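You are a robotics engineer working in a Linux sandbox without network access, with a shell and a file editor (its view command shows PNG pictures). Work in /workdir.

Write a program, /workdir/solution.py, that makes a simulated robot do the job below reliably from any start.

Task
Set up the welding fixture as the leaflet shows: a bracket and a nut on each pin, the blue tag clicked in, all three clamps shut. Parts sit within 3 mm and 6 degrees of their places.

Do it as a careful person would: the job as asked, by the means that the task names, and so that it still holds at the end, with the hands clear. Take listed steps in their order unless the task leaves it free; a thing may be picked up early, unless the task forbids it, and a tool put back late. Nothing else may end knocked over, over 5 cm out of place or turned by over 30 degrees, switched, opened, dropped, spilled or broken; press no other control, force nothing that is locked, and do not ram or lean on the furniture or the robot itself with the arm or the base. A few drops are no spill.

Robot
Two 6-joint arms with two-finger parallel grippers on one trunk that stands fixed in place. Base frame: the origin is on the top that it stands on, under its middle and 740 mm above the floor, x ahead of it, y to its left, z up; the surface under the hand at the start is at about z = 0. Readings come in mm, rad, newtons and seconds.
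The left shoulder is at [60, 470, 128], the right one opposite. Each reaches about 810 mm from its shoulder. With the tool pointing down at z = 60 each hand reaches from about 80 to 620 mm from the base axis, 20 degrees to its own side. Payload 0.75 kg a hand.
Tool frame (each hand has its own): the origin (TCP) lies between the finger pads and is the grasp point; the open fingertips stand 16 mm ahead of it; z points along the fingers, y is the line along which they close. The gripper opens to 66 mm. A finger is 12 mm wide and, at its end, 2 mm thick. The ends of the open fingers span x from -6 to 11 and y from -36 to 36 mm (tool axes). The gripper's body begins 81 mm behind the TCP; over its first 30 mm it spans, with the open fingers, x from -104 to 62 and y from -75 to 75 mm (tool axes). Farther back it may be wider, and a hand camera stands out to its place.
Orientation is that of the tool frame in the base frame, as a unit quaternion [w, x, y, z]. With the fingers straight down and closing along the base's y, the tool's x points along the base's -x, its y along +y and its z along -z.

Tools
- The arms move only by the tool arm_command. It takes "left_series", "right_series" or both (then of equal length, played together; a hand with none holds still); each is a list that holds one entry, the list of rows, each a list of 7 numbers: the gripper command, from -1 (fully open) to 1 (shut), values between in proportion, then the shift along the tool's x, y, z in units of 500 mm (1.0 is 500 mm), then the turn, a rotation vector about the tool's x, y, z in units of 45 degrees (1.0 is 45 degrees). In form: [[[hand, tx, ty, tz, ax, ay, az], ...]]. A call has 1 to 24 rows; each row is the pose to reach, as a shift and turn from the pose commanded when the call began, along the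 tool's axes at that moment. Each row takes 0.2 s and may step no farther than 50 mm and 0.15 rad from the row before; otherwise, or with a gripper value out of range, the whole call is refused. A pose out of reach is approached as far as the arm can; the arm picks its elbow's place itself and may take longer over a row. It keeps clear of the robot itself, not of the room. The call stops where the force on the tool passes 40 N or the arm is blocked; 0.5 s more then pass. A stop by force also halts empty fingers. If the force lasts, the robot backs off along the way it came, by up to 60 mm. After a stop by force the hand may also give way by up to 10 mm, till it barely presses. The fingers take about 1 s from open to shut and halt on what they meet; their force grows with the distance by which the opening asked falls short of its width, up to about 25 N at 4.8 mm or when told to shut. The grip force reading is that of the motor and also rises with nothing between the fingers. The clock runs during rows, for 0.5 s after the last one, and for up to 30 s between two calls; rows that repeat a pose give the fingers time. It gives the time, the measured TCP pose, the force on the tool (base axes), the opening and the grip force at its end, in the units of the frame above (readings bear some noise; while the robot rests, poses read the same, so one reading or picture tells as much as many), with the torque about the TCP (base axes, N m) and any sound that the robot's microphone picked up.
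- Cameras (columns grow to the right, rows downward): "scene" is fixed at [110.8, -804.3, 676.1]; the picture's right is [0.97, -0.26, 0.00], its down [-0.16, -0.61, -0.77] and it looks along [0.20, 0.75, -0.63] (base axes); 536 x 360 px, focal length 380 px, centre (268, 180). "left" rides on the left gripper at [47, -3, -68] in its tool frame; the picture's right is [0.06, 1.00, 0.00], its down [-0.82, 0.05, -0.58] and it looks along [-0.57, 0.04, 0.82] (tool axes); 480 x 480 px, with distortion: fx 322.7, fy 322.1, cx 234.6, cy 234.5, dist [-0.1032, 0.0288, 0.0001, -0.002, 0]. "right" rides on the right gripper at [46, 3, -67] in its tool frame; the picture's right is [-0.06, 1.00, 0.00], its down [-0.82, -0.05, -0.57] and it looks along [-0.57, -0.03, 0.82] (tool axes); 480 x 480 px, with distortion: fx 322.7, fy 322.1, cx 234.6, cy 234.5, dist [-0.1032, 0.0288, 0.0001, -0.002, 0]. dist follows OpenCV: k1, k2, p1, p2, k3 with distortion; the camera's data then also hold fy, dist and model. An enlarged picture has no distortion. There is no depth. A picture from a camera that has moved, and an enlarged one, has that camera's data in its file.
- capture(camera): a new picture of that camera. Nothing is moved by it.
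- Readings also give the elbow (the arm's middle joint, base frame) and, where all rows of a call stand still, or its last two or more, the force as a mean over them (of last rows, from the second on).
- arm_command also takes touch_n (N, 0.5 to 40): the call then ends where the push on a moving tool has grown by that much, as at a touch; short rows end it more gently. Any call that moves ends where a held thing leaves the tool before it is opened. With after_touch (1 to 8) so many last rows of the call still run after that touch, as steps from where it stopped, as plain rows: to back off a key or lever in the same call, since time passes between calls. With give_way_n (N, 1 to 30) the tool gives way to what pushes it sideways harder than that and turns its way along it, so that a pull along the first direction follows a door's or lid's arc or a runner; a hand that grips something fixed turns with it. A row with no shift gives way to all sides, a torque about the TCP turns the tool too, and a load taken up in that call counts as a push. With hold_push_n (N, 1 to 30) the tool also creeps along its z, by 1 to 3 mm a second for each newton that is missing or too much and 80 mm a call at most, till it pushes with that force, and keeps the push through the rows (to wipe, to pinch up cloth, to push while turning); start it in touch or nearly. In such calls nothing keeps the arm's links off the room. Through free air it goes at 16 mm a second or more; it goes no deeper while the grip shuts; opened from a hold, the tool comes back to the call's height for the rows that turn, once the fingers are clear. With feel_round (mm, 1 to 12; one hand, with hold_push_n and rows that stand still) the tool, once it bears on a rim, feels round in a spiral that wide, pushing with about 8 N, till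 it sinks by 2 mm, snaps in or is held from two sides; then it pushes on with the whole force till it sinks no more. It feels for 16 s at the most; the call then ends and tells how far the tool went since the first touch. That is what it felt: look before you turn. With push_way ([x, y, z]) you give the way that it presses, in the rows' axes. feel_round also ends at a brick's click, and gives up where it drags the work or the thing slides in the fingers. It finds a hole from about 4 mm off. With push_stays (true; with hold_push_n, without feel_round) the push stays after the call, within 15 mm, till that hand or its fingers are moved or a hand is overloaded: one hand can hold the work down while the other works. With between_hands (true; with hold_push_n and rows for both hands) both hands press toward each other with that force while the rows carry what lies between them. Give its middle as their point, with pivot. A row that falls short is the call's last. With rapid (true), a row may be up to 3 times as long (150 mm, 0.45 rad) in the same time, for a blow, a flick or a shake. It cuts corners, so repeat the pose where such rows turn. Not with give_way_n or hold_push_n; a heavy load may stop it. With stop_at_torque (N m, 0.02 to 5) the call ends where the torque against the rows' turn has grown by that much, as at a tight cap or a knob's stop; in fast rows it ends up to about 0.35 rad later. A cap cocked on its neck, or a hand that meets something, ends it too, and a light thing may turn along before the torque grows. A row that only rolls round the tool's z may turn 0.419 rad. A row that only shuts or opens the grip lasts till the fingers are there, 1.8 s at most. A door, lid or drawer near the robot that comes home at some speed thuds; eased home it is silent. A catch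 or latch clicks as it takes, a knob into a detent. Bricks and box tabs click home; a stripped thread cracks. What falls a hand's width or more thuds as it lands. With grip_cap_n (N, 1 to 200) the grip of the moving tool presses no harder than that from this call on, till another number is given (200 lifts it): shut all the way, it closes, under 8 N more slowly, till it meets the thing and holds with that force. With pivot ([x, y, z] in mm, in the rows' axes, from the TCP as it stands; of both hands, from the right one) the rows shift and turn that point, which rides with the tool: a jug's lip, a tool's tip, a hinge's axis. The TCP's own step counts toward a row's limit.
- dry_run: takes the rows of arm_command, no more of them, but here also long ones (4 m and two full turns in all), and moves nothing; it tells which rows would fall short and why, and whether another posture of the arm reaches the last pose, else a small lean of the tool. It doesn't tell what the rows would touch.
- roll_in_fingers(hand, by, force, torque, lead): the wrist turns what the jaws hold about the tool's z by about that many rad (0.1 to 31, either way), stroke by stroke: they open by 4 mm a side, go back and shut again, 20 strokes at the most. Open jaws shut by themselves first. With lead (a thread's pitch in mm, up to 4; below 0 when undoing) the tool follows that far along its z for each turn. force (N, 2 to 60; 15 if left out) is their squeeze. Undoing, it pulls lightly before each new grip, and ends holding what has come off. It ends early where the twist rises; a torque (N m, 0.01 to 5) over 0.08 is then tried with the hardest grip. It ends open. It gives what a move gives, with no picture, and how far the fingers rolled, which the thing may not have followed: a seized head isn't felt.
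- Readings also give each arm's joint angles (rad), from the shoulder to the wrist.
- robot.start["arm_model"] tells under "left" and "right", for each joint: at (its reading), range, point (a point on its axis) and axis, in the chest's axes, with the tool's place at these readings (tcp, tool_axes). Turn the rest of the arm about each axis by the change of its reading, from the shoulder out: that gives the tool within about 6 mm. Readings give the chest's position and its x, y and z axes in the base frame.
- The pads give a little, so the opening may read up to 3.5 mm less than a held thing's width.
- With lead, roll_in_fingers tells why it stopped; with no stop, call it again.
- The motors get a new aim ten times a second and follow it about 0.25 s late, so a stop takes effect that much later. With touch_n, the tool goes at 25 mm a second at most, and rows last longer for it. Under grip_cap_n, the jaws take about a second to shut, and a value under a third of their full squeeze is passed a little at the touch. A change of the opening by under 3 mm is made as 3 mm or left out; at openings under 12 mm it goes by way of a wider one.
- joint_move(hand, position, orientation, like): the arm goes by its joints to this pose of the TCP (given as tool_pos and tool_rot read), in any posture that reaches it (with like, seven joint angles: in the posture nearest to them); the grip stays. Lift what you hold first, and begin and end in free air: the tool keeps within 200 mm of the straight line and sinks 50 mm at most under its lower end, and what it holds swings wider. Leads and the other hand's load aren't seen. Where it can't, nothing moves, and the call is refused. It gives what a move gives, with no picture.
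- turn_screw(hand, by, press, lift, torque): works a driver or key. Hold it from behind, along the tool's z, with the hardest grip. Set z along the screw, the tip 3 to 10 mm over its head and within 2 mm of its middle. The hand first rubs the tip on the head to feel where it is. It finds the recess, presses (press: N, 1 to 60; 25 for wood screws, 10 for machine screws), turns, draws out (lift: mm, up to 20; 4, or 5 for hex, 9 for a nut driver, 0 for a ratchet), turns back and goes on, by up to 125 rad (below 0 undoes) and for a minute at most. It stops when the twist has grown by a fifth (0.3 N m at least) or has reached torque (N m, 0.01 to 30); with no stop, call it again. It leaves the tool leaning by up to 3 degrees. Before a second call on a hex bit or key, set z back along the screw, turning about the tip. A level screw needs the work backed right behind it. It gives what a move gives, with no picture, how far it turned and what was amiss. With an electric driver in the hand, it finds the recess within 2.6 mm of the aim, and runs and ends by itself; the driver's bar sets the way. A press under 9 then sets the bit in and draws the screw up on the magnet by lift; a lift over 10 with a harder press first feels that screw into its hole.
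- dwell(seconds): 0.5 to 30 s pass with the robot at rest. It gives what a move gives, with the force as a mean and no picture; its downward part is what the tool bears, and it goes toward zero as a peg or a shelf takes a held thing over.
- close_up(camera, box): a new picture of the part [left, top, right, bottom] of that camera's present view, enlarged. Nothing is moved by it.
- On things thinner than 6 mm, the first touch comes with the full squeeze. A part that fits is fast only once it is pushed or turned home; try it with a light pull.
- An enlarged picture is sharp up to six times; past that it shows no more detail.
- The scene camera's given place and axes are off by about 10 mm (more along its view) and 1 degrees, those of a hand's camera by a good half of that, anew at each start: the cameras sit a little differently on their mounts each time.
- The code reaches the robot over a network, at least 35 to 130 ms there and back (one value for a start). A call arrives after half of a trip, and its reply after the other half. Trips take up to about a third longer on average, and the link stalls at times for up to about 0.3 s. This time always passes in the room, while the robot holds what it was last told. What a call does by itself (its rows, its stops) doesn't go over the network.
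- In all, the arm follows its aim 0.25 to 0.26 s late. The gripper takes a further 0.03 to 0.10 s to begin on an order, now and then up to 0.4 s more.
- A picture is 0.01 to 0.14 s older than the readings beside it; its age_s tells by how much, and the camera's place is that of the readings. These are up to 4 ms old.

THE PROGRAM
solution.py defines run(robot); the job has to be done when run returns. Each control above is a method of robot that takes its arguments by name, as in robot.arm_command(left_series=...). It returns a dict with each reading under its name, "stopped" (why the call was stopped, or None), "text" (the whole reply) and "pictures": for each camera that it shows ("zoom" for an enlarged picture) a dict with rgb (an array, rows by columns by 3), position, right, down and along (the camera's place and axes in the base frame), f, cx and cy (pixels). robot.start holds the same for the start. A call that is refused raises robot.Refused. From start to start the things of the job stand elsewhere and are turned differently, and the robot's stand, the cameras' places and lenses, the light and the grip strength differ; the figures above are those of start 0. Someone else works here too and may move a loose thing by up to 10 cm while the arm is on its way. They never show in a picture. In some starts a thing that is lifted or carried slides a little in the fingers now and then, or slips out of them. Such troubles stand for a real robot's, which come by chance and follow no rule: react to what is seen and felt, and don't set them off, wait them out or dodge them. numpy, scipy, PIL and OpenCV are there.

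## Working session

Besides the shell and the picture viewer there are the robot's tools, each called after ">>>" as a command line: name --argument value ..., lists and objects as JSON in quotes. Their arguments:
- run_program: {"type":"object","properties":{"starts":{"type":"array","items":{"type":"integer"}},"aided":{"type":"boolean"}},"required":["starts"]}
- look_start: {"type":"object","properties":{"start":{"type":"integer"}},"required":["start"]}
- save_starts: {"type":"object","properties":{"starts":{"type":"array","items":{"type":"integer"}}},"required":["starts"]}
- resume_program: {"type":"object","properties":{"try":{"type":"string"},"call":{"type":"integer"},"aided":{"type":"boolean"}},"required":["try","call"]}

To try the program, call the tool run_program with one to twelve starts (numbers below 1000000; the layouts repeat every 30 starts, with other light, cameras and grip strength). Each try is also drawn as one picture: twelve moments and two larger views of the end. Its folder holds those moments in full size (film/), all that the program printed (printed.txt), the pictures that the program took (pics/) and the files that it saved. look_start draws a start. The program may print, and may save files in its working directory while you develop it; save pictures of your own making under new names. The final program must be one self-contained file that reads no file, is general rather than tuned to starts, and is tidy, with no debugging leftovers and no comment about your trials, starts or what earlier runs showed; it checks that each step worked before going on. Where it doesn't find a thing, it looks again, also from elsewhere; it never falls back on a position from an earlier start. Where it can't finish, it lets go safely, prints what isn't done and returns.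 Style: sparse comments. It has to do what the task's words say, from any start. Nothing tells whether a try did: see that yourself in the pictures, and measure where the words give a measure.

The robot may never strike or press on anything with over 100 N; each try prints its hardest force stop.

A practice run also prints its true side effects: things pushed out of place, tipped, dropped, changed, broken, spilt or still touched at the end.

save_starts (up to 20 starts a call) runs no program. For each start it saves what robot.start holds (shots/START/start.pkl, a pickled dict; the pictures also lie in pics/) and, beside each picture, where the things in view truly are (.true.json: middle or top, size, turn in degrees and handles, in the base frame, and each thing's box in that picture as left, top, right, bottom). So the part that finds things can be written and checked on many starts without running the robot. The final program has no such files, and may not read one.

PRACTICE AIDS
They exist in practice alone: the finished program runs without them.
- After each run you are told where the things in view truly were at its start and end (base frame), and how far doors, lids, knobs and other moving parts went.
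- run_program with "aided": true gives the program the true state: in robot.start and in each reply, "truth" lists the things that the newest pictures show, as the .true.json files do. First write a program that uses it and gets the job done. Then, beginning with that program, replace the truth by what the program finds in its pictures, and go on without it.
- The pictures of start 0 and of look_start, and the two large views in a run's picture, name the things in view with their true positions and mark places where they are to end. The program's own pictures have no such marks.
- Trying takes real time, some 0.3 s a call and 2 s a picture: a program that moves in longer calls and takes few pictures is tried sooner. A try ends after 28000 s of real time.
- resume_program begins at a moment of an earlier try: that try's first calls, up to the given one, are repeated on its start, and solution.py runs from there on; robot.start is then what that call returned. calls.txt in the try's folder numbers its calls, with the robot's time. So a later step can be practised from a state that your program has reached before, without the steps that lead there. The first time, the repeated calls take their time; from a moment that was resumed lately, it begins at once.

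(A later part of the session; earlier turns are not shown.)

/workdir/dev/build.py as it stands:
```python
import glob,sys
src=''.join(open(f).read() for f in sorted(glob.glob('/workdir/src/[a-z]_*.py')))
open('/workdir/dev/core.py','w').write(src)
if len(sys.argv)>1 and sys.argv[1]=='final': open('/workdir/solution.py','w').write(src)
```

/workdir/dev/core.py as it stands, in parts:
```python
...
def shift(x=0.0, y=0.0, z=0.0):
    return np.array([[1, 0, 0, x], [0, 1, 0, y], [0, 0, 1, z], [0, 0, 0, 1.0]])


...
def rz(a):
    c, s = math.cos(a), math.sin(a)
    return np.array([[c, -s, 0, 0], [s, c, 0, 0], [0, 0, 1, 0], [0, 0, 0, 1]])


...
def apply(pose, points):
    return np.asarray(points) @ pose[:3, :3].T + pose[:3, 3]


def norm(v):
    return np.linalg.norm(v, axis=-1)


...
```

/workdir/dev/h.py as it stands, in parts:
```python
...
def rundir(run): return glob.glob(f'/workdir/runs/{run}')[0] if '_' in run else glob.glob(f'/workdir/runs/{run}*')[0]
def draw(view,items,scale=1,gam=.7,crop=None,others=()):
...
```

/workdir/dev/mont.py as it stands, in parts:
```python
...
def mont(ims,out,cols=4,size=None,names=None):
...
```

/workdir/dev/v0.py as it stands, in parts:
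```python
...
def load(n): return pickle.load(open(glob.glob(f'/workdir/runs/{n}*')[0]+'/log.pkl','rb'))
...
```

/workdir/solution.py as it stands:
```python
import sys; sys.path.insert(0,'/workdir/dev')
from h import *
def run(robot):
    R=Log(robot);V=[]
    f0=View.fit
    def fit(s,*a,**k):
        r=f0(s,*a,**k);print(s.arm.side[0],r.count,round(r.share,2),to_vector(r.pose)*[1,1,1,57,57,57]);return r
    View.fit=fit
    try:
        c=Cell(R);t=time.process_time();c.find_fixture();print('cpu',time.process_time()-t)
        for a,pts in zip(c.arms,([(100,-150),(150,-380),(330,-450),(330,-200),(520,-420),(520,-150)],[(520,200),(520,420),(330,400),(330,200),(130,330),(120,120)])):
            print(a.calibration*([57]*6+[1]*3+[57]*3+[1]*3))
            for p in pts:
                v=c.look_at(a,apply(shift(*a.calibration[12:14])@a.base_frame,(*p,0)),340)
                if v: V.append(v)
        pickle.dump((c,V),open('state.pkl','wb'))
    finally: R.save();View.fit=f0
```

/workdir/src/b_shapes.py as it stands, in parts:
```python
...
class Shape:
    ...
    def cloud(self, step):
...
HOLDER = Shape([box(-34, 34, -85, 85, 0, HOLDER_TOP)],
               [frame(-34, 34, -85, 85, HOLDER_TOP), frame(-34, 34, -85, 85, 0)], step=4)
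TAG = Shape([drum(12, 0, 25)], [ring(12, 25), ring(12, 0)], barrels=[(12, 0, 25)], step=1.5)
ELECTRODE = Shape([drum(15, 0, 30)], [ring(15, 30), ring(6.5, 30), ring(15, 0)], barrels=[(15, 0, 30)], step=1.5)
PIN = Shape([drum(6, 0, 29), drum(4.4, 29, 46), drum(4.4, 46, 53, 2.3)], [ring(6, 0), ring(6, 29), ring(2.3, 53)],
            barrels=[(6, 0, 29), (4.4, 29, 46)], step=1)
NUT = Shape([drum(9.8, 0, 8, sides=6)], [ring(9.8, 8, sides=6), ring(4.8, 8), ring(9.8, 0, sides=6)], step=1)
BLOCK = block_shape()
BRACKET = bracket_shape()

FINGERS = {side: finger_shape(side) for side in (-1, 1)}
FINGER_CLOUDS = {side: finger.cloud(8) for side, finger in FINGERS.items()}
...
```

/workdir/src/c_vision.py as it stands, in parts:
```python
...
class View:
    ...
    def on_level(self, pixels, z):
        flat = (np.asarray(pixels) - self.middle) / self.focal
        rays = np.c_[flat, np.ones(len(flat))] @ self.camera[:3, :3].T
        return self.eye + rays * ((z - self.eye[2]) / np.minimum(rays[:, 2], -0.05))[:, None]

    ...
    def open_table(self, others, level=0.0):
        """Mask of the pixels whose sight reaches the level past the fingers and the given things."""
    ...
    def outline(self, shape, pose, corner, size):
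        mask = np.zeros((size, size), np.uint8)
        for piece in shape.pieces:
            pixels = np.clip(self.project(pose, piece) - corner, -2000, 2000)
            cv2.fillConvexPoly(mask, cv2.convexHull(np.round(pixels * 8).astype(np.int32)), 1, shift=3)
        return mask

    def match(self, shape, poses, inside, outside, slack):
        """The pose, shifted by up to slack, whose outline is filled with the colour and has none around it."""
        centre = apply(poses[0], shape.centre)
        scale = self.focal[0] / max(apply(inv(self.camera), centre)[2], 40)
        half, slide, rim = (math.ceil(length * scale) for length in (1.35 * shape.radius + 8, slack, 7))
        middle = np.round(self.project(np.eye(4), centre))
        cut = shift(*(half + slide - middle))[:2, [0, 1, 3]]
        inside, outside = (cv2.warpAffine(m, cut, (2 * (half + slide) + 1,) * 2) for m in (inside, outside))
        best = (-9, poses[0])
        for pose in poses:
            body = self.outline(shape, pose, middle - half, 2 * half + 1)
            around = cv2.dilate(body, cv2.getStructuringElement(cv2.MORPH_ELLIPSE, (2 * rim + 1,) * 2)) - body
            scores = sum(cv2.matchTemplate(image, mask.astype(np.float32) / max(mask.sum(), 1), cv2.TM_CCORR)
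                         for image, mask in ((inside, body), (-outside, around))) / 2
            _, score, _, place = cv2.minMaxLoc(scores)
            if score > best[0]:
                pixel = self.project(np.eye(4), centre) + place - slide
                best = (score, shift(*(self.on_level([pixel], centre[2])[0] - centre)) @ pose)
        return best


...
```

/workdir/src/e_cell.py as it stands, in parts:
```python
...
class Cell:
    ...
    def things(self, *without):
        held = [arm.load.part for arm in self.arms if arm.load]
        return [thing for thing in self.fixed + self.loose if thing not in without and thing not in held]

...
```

View /workdir/v/a.png

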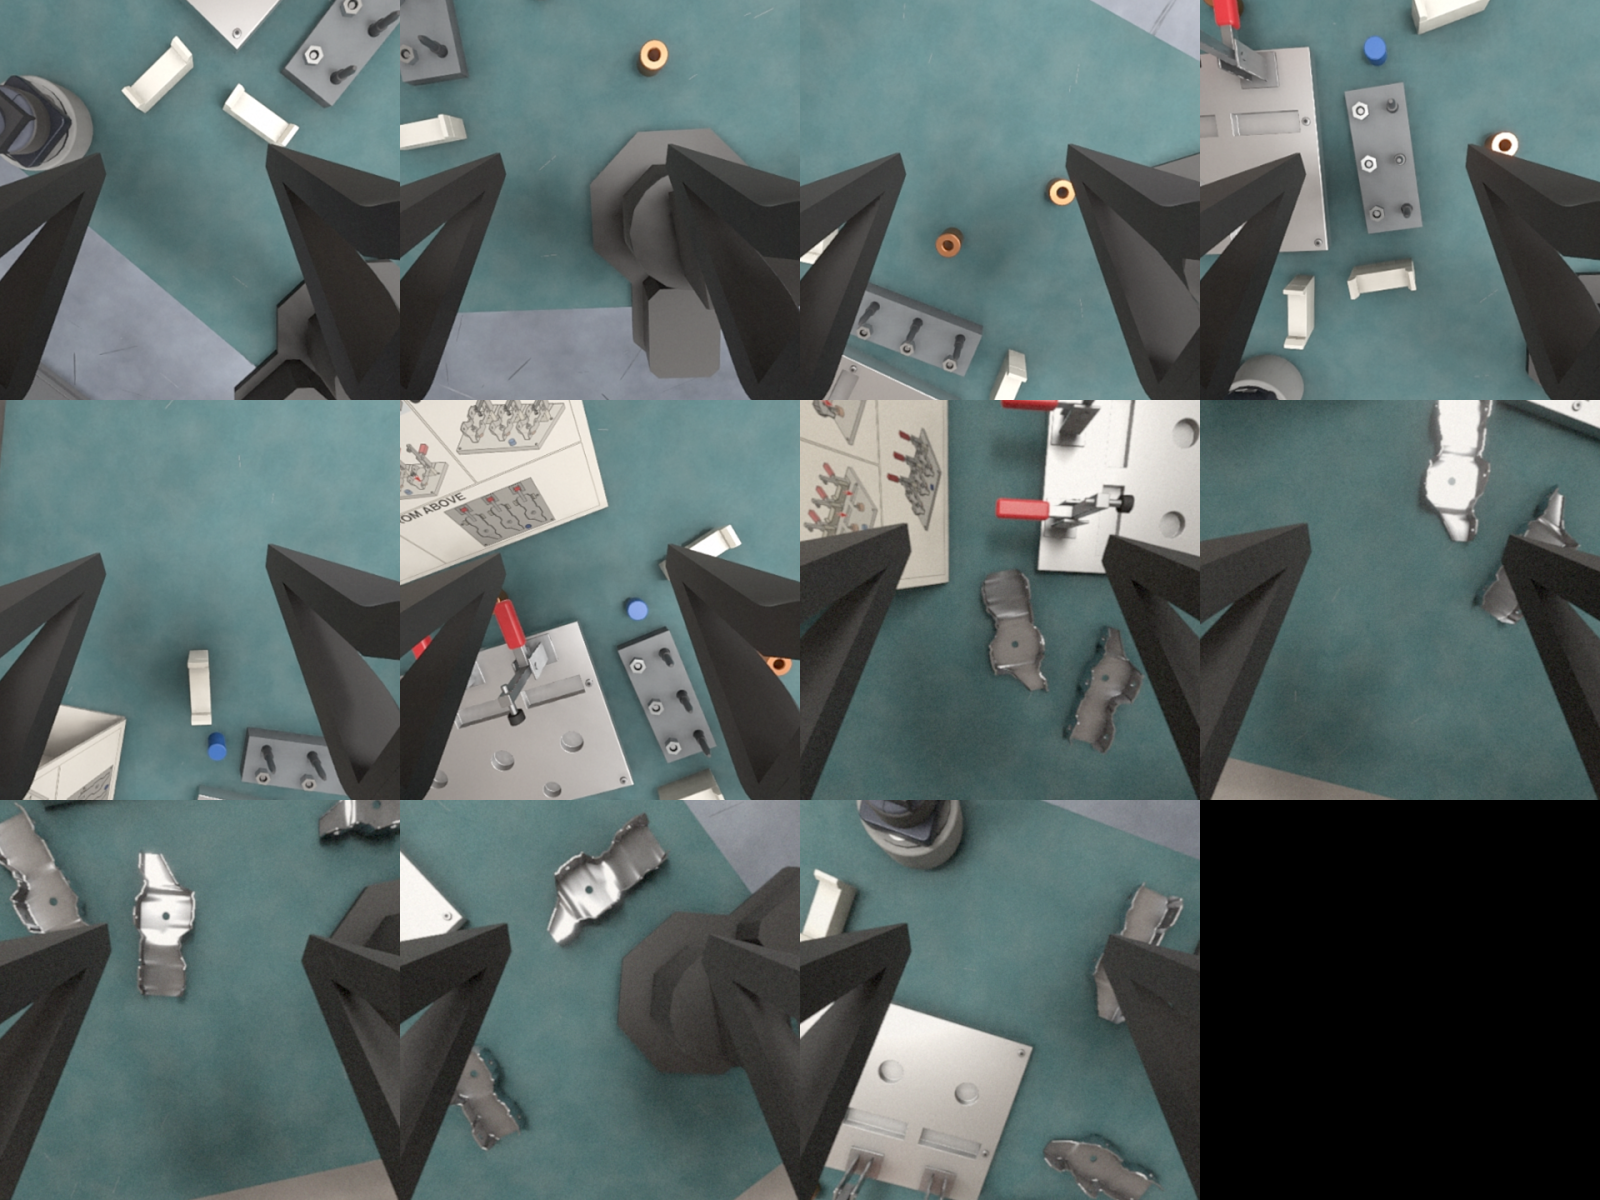

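```bash
cd /workdir/src; python3 - <<'E'
s=open('c_vision.py').read()
s=s.replace('''    def match(self, shape''','''    def detect(self, kind, others, level=0.0, rests=(np.eye(4),)):
        """Scores and poses of the things of a kind that rest on the level."""
        colours, seen = self.colours(), self.open_table(others, level)
        own = colours[kind.colour]
        inside = np.select([own, colours["any"]], [1, 0.3], -1).astype(np.float32) * seen
        outside = ((own if kind.colour in ("blue", "copper") else colours["any"]) * 2 - 1).astype(np.float32) * seen
        scale = self.focal[0] / (self.eye[2] - level)
        size = max(3, round(0.6 * scale * (kind.shape.high - kind.shape.low)[:2].min()))
        left, found = (own & seen).astype(np.float32), []
        for _ in range(10):
            dense = cv2.blur(left, (size, size))
            if dense.max() < 0.5:
                break
            blobs = cv2.connectedComponents((dense > dense.max() - 0.05).astype(np.uint8))[1]
            pixels = np.argwhere(blobs == blobs.flat[dense.argmax()])[:, ::-1]
            seed = pixels[norm(pixels - pixels.mean(0)).argmin()]
            tries = []
            for rest in rests:
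                centre = apply(rest, kind.shape.centre)
                at = self.on_level([seed], level + centre[2])[0]
                period = kind.period if rest[2, 2] > 0.9 else 2 * math.pi
                poses = [shift(*at) @ rz(yaw) @ shift(*-centre) @ rest for yaw in np.arange(0, period + 1e-3, 0.17)]
                score, pose = self.match(kind.shape, poses, inside, outside, 0.7 * kind.shape.radius)
                if score > 0.2:
                    at = apply(pose, kind.shape.centre)
                    turns = np.linspace(-0.12, 0.12, 9) if period else [0]
                    score, pose = self.match(kind.shape, [shift(*at) @ rz(a) @ shift(*-at) @ pose for a in turns],
                                             inside, outside, 6)
                tries.append((score - 0.03 * (rest[2, 2] < 0.9), pose))
            score, pose = max(tries, key=lambda entry: entry[0])
            if score > 0.35:
                found.append((score, pose))
            left[cv2.dilate(self.outline(kind.shape, pose, 0, len(left)), np.ones((size, size))) > 0] = 0
            cv2.circle(left, seed.tolist(), size, 0, -1)
        return found

    def match(self, shape''')
open('c_vision.py','w').write(s)
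s=open('b_shapes.py').read()
s=s.replace('''FINGERS = {''','''
class Kind:
    """A sort of part: its look, the turn after which it repeats (0 if round) and how it is held.

    hold is the place between the pads, tips the fingertips' height and width the opening on it.
    """

    def __init__(self, name, shape, colour, period, hold=(0, 0), tips=0.0, width=0.0):
        self.name, self.shape, self.colour, self.period = name, shape, colour, period
        self.hold, self.tips, self.width = hold, tips, width
        self.cloud = shape.cloud(9)


KINDS = {kind.name: kind for kind in (
    Kind("tag", TAG, "blue", 0, tips=13.5, width=24),
    Kind("electrode", ELECTRODE, "copper", 0, tips=14, width=30),
    Kind("pin", PIN, "any", 0, tips=32, width=8.8),
    Kind("block", BLOCK, "white", math.pi, tips=14, width=24),
    Kind("bracket", BRACKET, "any", 2 * math.pi, hold=(-35, 4.5), tips=4, width=45),
    Kind("nut", NUT, "any", math.pi / 3, tips=1.8, width=17),
    Kind("holder", HOLDER, "any", math.pi))}

FINGERS = {''')
open('b_shapes.py','w').write(s)
E
cd ../dev; python3 build.py; cat > d1.py <<'E'
from h import *
TR={'012_start0':{'electrode':[(330,-324),(506,-18),(240,-444)],'block':[(130,-66),(172,-178),(484,-268)],'tag':[(442,-185)],'bracket':[(349,367),(473,296),(65,281)],'holder':[(318,-188)],'P':(300,50)},
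'012_start27':{'electrode':[(497,-169),(126,-161),(59,-260)],'block':[(450,-333),(219,-522),(403,-467)],'tag':[(504,84)],'bracket':[(107,247),(332,325),(510,292)],'holder':[(273,-274)],'P':(300,0)},
'012_start23':{'electrode':[(172,-385),(370,-88),(-23,-111)],'block':[(42,-326),(230,-526),(276,-338)],'tag':[(377,-359)],'bracket':[(194,298),(0,186),(439,355)],'holder':[(296,-241)],'P':(200,0)}}
if __name__=='__main__':
  for run,tr in TR.items():
    c,V=pickle.load(open(rundir(run)+'/state.pkl','rb'));t=time.time();ims=[]
    for i,v in enumerate(V):
        it=[];o=[]
        for k in('tag','electrode','block','bracket','holder'):
            K=KINDS[k]
            for sc,p in v.detect(K,c.things()):
                at=apply(p,K.shape.centre)[:2]+tr['P'];e=at-np.array(tr[k]);j=norm(e).argmin()
                o.append(f'{k[:2]}{sc:.2f}'+(f'({e[j][0]:.0f},{e[j][1]:.0f})' if norm(e[j])<15 else '!!'));it.append((K.shape,p,(0,255,255) if norm(e[j])<15 else (0,0,255)))
        print(run[-2:],i,' '.join(o));ims.append(draw(v,it))
    print(time.time()-t)
    if run==sys.argv[1]: mont(ims,'../v/a.png',4,400)
E
python3 d1.py 012_start23
```

```text
Traceback (most recent call last):
  File "/workdir/dev/d1.py", line 12, in <module>
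    for sc,p in v.detect(K,c.things()):
                ~~~~~~~~^^^^^^^^^^^^^^
  File "/workdir/dev/core.py", line 492, in detect
    score, pose = self.match(kind.shape, poses, inside, outside, 0.7 * kind.shape.radius)
                  ~~~~~~~~~~^^^^^^^^^^^^^^^^^^^^^^^^^^^^^^^^^^^^^^^^^^^^^^^^^^^^^^^^^^^^^
  File "/workdir/dev/core.py", line 518, in match
    scores = sum(cv2.matchTemplate(image, mask.astype(np.float32) / max(mask.sum(), 1), cv2.TM_CCORR)
             ~~~^^^^^^^^^^^^^^^^^^^^^^^^^^^^^^^^^^^^^^^^^^^^^^^^^^^^^^^^^^^^^^^^^^^^^^^^^^^^^^^^^^^^^
  File "/workdir/dev/core.py", line 518, in <genexpr>
    scores = sum(cv2.matchTemplate(image, mask.astype(np.float32) / max(mask.sum(), 1), cv2.TM_CCORR)
                 ~~~~~~~~~~~~~~~~~^^^^^^^^^^^^^^^^^^^^^^^^^^^^^^^^^^^^^^^^^^^^^^^^^^^^^^^^^^^^^^^^^^^
cv2.error: OpenCV(4.12.0) /io/opencv/modules/imgproc/src/templmatch.cpp:1168: error: (-215:Assertion failed) (depth == CV_8U || depth == CV_32F) && type == _templ.type() && _img.dims() <= 2 in function 'matchTemplate'
```

View /workdir/v/a.png

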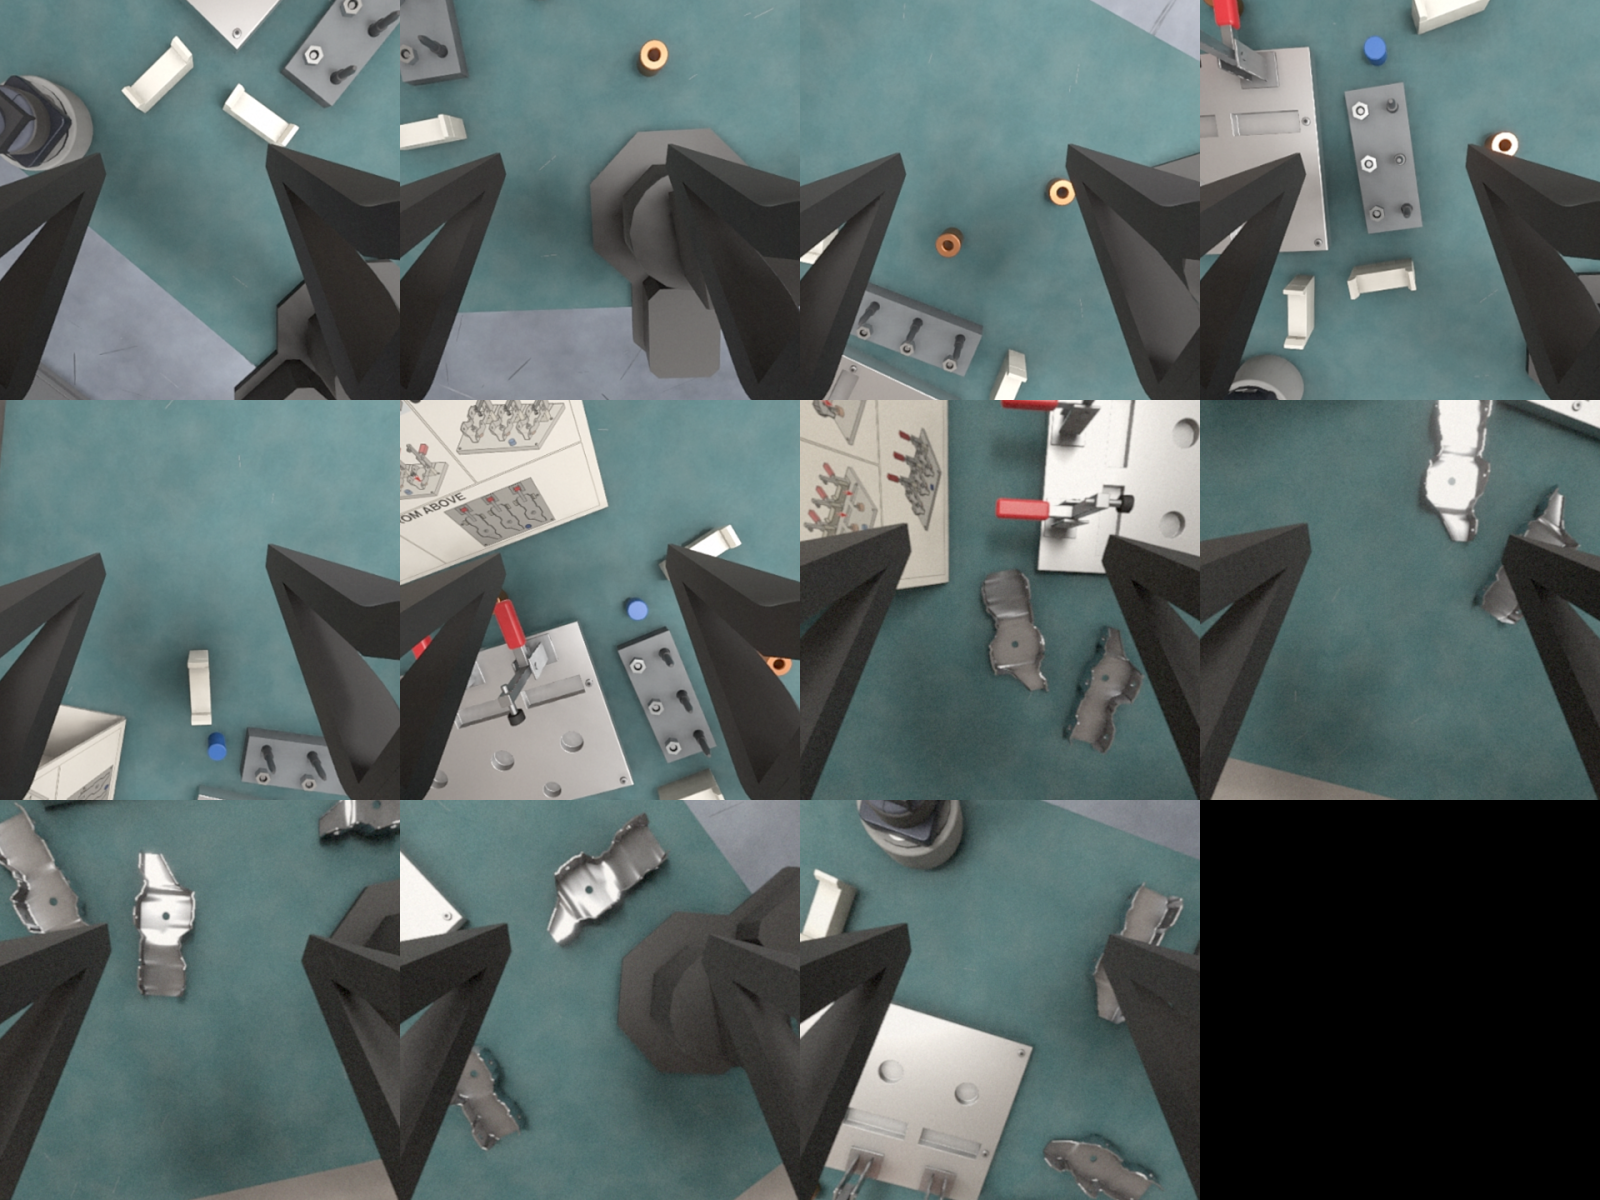

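```bash
cd /workdir; ls; ls src dev runs v; wc -l src/*.py dev/*.py
```

```text
dev
pics
runs
shots
solution.py
src
start0
v
dev:
__pycache__
b1.pkl
b1.py
b2.py
b3.py
b4.py
build.py
c1.py
cal1.pkl
cal1.py
cal2.py
cal3.py
calu.py
calx.pkl
cams006.pkl
core.py
d1.py
fitplate.py
fitplate2.py
fr1.py
fr2.py
fr3.py
fr4.py
fr5.py
h.py
k0.py
mont.py
plate.py
v0.py

runs:
003_start1
004_start27
005_start27
006_start27
007_start14
007_start21
007_start23
007_start27
007_start28
007_start6
008_start27
009_start27
010_start27
011_start27
012_start0
012_start23
012_start27

src:
a_geometry.py
b_shapes.py
c_vision.py
d_arm.py
e_cell.py

v:
a.png
b.png
layouts.txt
m_left0.png
m_left1.png
m_right0.png
m_right1.png
m_scene0.png
m_scene1.png
m_scene2.png
   123 src/a_geometry.py
   200 src/b_shapes.py
   244 src/c_vision.py
   158 src/d_arm.py
   175 src/e_cell.py
    16 dev/b1.py
     6 dev/b2.py
     8 dev/b3.py
     8 dev/b4.py
     4 dev/build.py
    27 dev/c1.py
    17 dev/cal1.py
    47 dev/cal2.py
     6 dev/cal3.py
    23 dev/calu.py
   900 dev/core.py
    17 dev/d1.py
    82 dev/fitplate.py
    88 dev/fitplate2.py
    24 dev/fr1.py
     7 dev/fr2.py
    26 dev/fr3.py
    10 dev/fr4.py
     9 dev/fr5.py
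    42 dev/h.py
    72 dev/k0.py
    16 dev/mont.py
    71 dev/plate.py
    47 dev/v0.py
  2473 total
```

```bash
cd /workdir; cat src/a_geometry.py src/b_shapes.py
```

```text
"""Sets up the welding fixture: tag, electrodes, pins, rest blocks, brackets, nuts, clamps.

Lengths are in mm, angles in rad, poses are 4 x 4 matrices. The working frame lies on the
table under the plate's middle pocket, with x toward the clamps and z up.
"""
import itertools
import math

import cv2
import numpy as np
from scipy.spatial import ConvexHull
from scipy.spatial.transform import Rotation


class Failed(Exception):
    """A step did not work."""


# ---------------------------------------------------------------- poses

def shift(x=0.0, y=0.0, z=0.0):
    return np.array([[1, 0, 0, x], [0, 1, 0, y], [0, 0, 1, z], [0, 0, 0, 1.0]])


def rx(a):
    c, s = math.cos(a), math.sin(a)
    return np.array([[1, 0, 0, 0], [0, c, -s, 0], [0, s, c, 0], [0, 0, 0, 1]])


def ry(a):
    c, s = math.cos(a), math.sin(a)
    return np.array([[c, 0, s, 0], [0, 1, 0, 0], [-s, 0, c, 0], [0, 0, 0, 1]])


def rz(a):
    c, s = math.cos(a), math.sin(a)
    return np.array([[c, -s, 0, 0], [s, c, 0, 0], [0, 0, 1, 0], [0, 0, 0, 1]])


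def inv(pose):
    out = np.eye(4)
    out[:3, :3] = pose[:3, :3].T
    out[:3, 3] = -out[:3, :3] @ pose[:3, 3]
    return out


def from_vector(v):
    out = shift(*v[:3])
    out[:3, :3] = cv2.Rodrigues(np.array(v[3:], float))[0]
    return out


def to_vector(pose):
    return np.r_[pose[:3, 3], Rotation.from_matrix(pose[:3, :3]).as_rotvec()]


def apply(pose, points):
    return np.asarray(points) @ pose[:3, :3].T + pose[:3, 3]


def norm(v):
    return np.linalg.norm(v, axis=-1)


def apart(a, b):
    return norm(a[:2, 3] - b[:2, 3])


def heading(pose):
    return math.atan2(pose[1, 0], pose[0, 0])


def pointing_down(yaw=0.0, pitch=0.0, roll=0.0):
    """Tool axes; a positive pitch swings the fingers toward the heading yaw."""
    return rz(yaw) @ ry(-pitch) @ rx(roll) @ np.diag([-1.0, 1, -1, 1])


# ---------------------------------------------------------------- arm kinematics, from the shoulder

ELBOW, FOREARM, HAND = np.array([59.55, 0, 300]), 300.0, 199.7
UPPER_ARM, ELBOW_BEND = norm(ELBOW), math.atan2(ELBOW[0], ELBOW[2])
LOWEST = np.array([-2.9, -1.7, 0.50, -2.9, 0.30, -2.95])
HIGHEST = np.array([2.9, 1.18, 3.02, 2.9, 2.14, 2.95])
MASSES = ((0, 0.79, (20.7, 0, 226)), (1, 0.73, (187, 0, 0)), (2, 0.115, (47, 0, 10)), (3, 0.84, (108, 0, 18)))


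def links(q):
    upper = rz(q[0]) @ ry(q[1])
    fore = upper @ shift(*ELBOW) @ ry(q[2] - math.pi / 2)
    wrist = fore @ rx(q[3]) @ shift(FOREARM) @ ry(q[4])
    return upper, fore, wrist, wrist @ rx(q[5])


def forward(q):
    return links(q)[3] @ shift(HAND) @ ry(math.pi / 2)


def inverse(pose):
    wrist = pose[:3, 3] - HAND * pose[:3, 2]
    out = math.hypot(wrist[0], wrist[1])
    span = math.hypot(out, wrist[2])
    if not 20 < span < UPPER_ARM + FOREARM:
        return None
    at_shoulder = math.acos((UPPER_ARM ** 2 + span ** 2 - FOREARM ** 2) / (2 * UPPER_ARM * span))
    at_elbow = math.acos((UPPER_ARM ** 2 + FOREARM ** 2 - span ** 2) / (2 * UPPER_ARM * FOREARM))
    q = [math.atan2(wrist[1], wrist[0]), math.atan2(out, wrist[2]) - at_shoulder - ELBOW_BEND,
         math.pi - at_elbow + ELBOW_BEND]
    w = (rz(q[0]) @ ry(q[1] + q[2] - math.pi / 2)).T @ pose @ ry(-math.pi / 2)
    return np.array(q + [math.atan2(w[1, 0], -w[2, 0]), math.acos(np.clip(w[0, 0], -1, 1)),
                         math.atan2(w[0, 1], w[0, 2])])


def weight_torques(q):
    """Torque of the arm's own weight (N m) at the shoulder and the elbow."""
    frames = links(q)
    outward = np.array([math.cos(q[0]), math.sin(q[0]), 0])
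    torques = np.zeros(6)
    for link, mass, centre in MASSES:
        for joint in (1, 2)[:link + 1]:
            torques[joint] += 0.00981 * mass * (apply(frames[link], centre) - frames[joint - 1][:3, 3]) @ outward
    return torques


# ---------------------------------------------------------------- shapes

ROOMY = 20.0


def box(x0, x1, y0, y1, z0, z1):
    return list(itertools.product((x0, x1), (y0, y1), (z0, z1)))


def ring(radius, z, x=0.0, y=0.0, sides=48):
    a = np.linspace(0, 2 * math.pi, sides + 1) + math.pi / 2
    return np.c_[x + radius * np.cos(a), y + radius * np.sin(a), np.full(sides + 1, z)]


def drum(radius, z0, z1, top_radius=None, sides=16):
    return np.r_[ring(radius, z0, sides=sides), ring(top_radius or radius, z1, sides=sides)]


def frame(x0, x1, y0, y1, z):
    return [(x0, y0, z), (x1, y0, z), (x1, y1, z), (x0, y1, z), (x0, y0, z)]


def sample_line(line, step):
    line = np.array(line, float)
    along = np.r_[0, np.cumsum(norm(np.diff(line, axis=0)))]
    count = max(1, round(along[-1] / step))
    at = (np.arange(count) + 0.5) * along[-1] / count
    i = np.searchsorted(along, at) - 1
    tangents = (line[i + 1] - line[i]) / (along[i + 1] - along[i])[:, None]
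    return line[i] + tangents * (at - along[i])[:, None], tangents


class Shape:
    """Convex pieces, and the edges that a camera sees of them.

    rims are edges of recesses, seen well only from across; barrels (radius, z0, z1) add outlines.
    """

    def __init__(self, pieces, lines=(), rims=(), barrels=(), step=2.0):
        self.pieces = [np.array(piece, float) for piece in pieces]
        self.hulls = [ConvexHull(piece) for piece in self.pieces]
        planes = [np.unique(hull.equations.round(4) + 0.0, axis=0) for hull in self.hulls]
        self.planes = np.concatenate(planes)
        self.starts = np.cumsum([0] + [len(p) for p in planes[:-1]])
        corners = np.concatenate(self.pieces)
        self.low, self.high = corners.min(0), corners.max(0)
        self.centre, self.radius = (self.low + self.high) / 2, norm(self.high - self.low) / 2
        self.barrels, self.step = barrels, step
        self.lines = [sample_line(line, step) for line in lines]
        self.rims = [sample_line(rim, step / 2) for rim in rims]

    def cloud(self, step):
        points = []
        for hull in self.hulls:
            for corners in hull.points[hull.simplices]:
                n = math.ceil(2 * norm(corners - np.roll(corners, 1, 0)).max() / step)
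                points.append(np.array([(i, j, n - i - j) for i in range(n + 1) for j in range(n + 1 - i)]) @ corners / n)
        points = np.concatenate(points)
        corners = np.concatenate([hull.points[hull.vertices] for hull in self.hulls])
        return np.r_[thin_out(corners, step / 3), thin_out(points, step)]

    def edges(self, eye):
        parts = list(self.lines)
        for points, tangents in self.rims:
            sight = eye - points
            across = (np.cross([0, 0, 1], tangents) * sight).sum(1) > 0.08 * norm(sight)
            parts.append((points[across], tangents[across]))
        for radius, z0, z1 in self.barrels:
            if norm(eye[:2]) > 1.5 * radius:
                for side in (-1, 1):
                    a = math.atan2(eye[1], eye[0]) + side * math.acos(radius / norm(eye[:2]))
                    x, y = radius * math.cos(a), radius * math.sin(a)
                    parts.append(sample_line([(x, y, z0), (x, y, z1)], self.step))
        return [np.concatenate(column) for column in zip(*parts)]


def thin_out(points, step):
    return points[np.unique(np.round(points / step), axis=0, return_index=True)[1]]


class Thing:
    def __init__(self, shape, pose, kind=None):
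        self.shape, self.pose, self.kind = shape, pose, kind

    def gap(self, points, needed=0.0):
        """Least room that the points have beyond what they need, never overstated and ROOMY at most."""
        shape, local = self.shape, apply(inv(self.pose), points)
        needed = np.broadcast_to(needed, len(local))
        near = np.maximum(shape.low - local, local - shape.high).max(1) < needed + ROOMY
        if not near.any():
            return ROOMY
        over = local[near] @ shape.planes[:, :3].T + shape.planes[:, 3]
        return min(ROOMY, (np.maximum.reduceat(over, shape.starts, axis=1).min(1) - needed[near]).min())

    def hides(self, points, eye, grown=0.0):
        """Whether the line of sight to each point passes through this thing."""
        shape, back = self.shape, inv(self.pose)
        local, eye = apply(back, points), apply(back, eye)
        sight = local - eye
        nearest = np.clip(sight @ (shape.centre - eye) / (sight ** 2).sum(1), 0, 1)
        near = norm(eye + sight * nearest[:, None] - shape.centre) < shape.radius + 2 * abs(grown)
        out = np.zeros(len(local), bool)
        if near.any():
            a = local[near] @ shape.planes[:, :3].T + shape.planes[:, 3] - grown
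            b = shape.planes[:, :3] @ eye + shape.planes[:, 3] - grown
            cross = a / np.where(a == b, 1, a - b)
            enter = np.maximum.reduceat(np.where(a > 0, np.where(b > 0, 2, cross), 0), shape.starts, axis=1)
            leave = np.minimum.reduceat(np.where((a <= 0) & (b > 0), cross, 1), shape.starts, axis=1)
            out[near] = (enter < leave).any(1)
        return out


def bracket_shape():
    # Along each wall: x, y of its outer face and its height; the hole is the origin.
    walls = (((-97, 21, 23), (-90, 26, 26), (-85, 27.5, 27), (-66, 27.5, 27), (-60, 26, 22), (-55, 27, 19),
              (-33, 27, 19), (-27, 24, 19), (-17, 32, 28), (-11, 32, 33), (1, 32, 33), (14, 32, 21), (22, 26, 20),
              (33, 23, 20), (40, 24, 22), (45, 29, 24), (61, 29, 24), (68, 29, 15)),
             ((-97, -19, 22), (-91, -24, 25), (-85, -26, 26), (-62, -26, 26), (-55, -24, 22), (-48, -21, 18),
              (-40, -18.5, 18), (-30, -17.5, 18), (-22, -20, 19), (-12, -31, 27), (0, -32, 27), (20, -32, 27),
              (26, -30, 26), (36, -12, 6), (68, 8, 3)))
    pieces, lines = [], [ring(4.8, 2), [(-97, -17, 2), (-97, 19, 2)], [(68, 9, 2), (68, 27, 2)]]
    for wall, inward in zip(walls, (-2, 2)):
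        lines.append(np.array(wall) + (0, inward / 2, 0))
        for ends in zip(wall, wall[1:]):
            pieces.append([(x, y + dy, z) for x, y, top in ends for dy in (0, inward) for z in (0, top)])
    for cuts in ((-97, -88, -62, -40), (-40, -28), (-28, -15, 14, 28), (28, 36), (36, 45, 68)):
        pieces.append([(x, np.interp(x, *np.array(wall).T[:2]), z) for x in cuts for wall in walls for z in (0, 2)])
    return Shape(pieces, lines)


def block_shape():
    ear = ((31, 29.5), (31, 35.5), (34.5, 42), (39.5, 42), (39.5, 29.5))
    pieces, lines = [box(-39.5, 39.5, -12, 12, 0, 29.5)], [frame(-39.5, 39.5, -12, 12, 0)]
    for side in (-1, 1):
        pieces.append([(side * x, y, z) for x, z in ear for y in (-12, 12)])
        lines += [frame(side * 34.5, side * 39.5, -12, 12, 42), [(-31, side * 12, 29.5), (31, side * 12, 29.5)]]
        lines += [[(side * 39.5, y, 0), (side * 39.5, y, 42)] for y in (-12, 12)]
    return Shape(pieces, lines)


def finger_shape(side):
    sections = ((16, -2.3, 8, 2), (0, -5, 12.5, 9), (-45, -15, 26, 25), (-72, -22, 27, 25))
    rings = [box(x0, x1, 0, side * thick, z, z) for z, x0, x1, thick in sections]
    return Shape([a + b for a, b in zip(rings, rings[1:])])


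STATIONS = (-100.0, 0.0, 100.0)
TOP, POCKET_FLOOR, TAG_FLOOR, SLOT_FLOOR = 20.0, 10.0, 10.0, 10.0
TAG_PLACE, SLOT_X = (-62.0, -50.0), 74.6
PIVOT_X, PIVOT_Z = 127.0, 66.0
HOLDER_TOP, HOLDER_ROW = 20.0, (-60, 0, 60)

PLATE = Shape([box(-85, 155, -160, 160, 0, TOP)], [frame(-85, 155, -160, 160, TOP)],
              [ring(12.8, TOP, *TAG_PLACE)] + [ring(15.8, TOP, 0, y) for y in STATIONS]
              + [frame(SLOT_X - 12.6, SLOT_X + 12.6, y - 40.2, y + 40.2, TOP) for y in STATIONS], step=6)
CLAMP_FOOT = Shape([box(-20, 20, -20, 20, TOP, TOP + 4), box(-13, 13, -11, 11, TOP, 75)])
# About the pivot, as it stands when open.
LEVER = Shape([box(-6, 6, -6, 6, 0, 68), box(-27, 13, -8, 8, 52, 68), box(0, 80, -6.5, 6.5, -7.5, 7.5)])
LEAFLET = Shape([[(x, y, z) for x, z in ((0, 0), (193, 0), (193, 265)) for y in (-210, 210)]],
                [[(0, -210, 2), (191, -210, 265), (191, 210, 265), (0, 210, 2), (0, -210, 2)]], step=8)
MAST = Shape([drum(50, 0, 120), drum(28, 120, 900)])
ARM_FOOT = Shape([drum(108, 0, 30), drum(72, 30, 160)])
HOLDER = Shape([box(-34, 34, -85, 85, 0, HOLDER_TOP)],
               [frame(-34, 34, -85, 85, HOLDER_TOP), frame(-34, 34, -85, 85, 0)], step=4)
TAG = Shape([drum(12, 0, 25)], [ring(12, 25), ring(12, 0)], barrels=[(12, 0, 25)], step=1.5)
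ELECTRODE = Shape([drum(15, 0, 30)], [ring(15, 30), ring(6.5, 30), ring(15, 0)], barrels=[(15, 0, 30)], step=1.5)
PIN = Shape([drum(6, 0, 29), drum(4.4, 29, 46), drum(4.4, 46, 53, 2.3)], [ring(6, 0), ring(6, 29), ring(2.3, 53)],
            barrels=[(6, 0, 29), (4.4, 29, 46)], step=1)
NUT = Shape([drum(9.8, 0, 8, sides=6)], [ring(9.8, 8, sides=6), ring(4.8, 8), ring(9.8, 0, sides=6)], step=1)
BLOCK = block_shape()
BRACKET = bracket_shape()


class Kind:
    """A sort of part: its look, the turn after which it repeats (0 if round) and how it is held.

    hold is the place between the pads, tips the fingertips' height and width the opening on it.
    """

    def __init__(self, name, shape, colour, period, hold=(0, 0), tips=0.0, width=0.0):
        self.name, self.shape, self.colour, self.period = name, shape, colour, period
        self.hold, self.tips, self.width = hold, tips, width
        self.cloud = shape.cloud(9)


KINDS = {kind.name: kind for kind in (
    Kind("tag", TAG, "blue", 0, tips=13.5, width=24),
    Kind("electrode", ELECTRODE, "copper", 0, tips=14, width=30),
    Kind("pin", PIN, "any", 0, tips=32, width=8.8),
    Kind("block", BLOCK, "white", math.pi, tips=14, width=24),
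    Kind("bracket", BRACKET, "any", 2 * math.pi, hold=(-35, 4.5), tips=4, width=45),
    Kind("nut", NUT, "any", math.pi / 3, tips=1.8, width=17),
    Kind("holder", HOLDER, "any", math.pi))}

FINGERS = {side: finger_shape(side) for side in (-1, 1)}
FINGER_CLOUDS = {side: finger.cloud(8) for side, finger in FINGERS.items()}
BODY_CLOUD = Shape([box(-22, 22, -75, 75, -105, -75), box(-40, 25, -32, 32, -215, -100),
                    box(-115, -40, -26, 26, -142, -92), box(25, 62, -14, 14, -100, -68)]).cloud(18)
```

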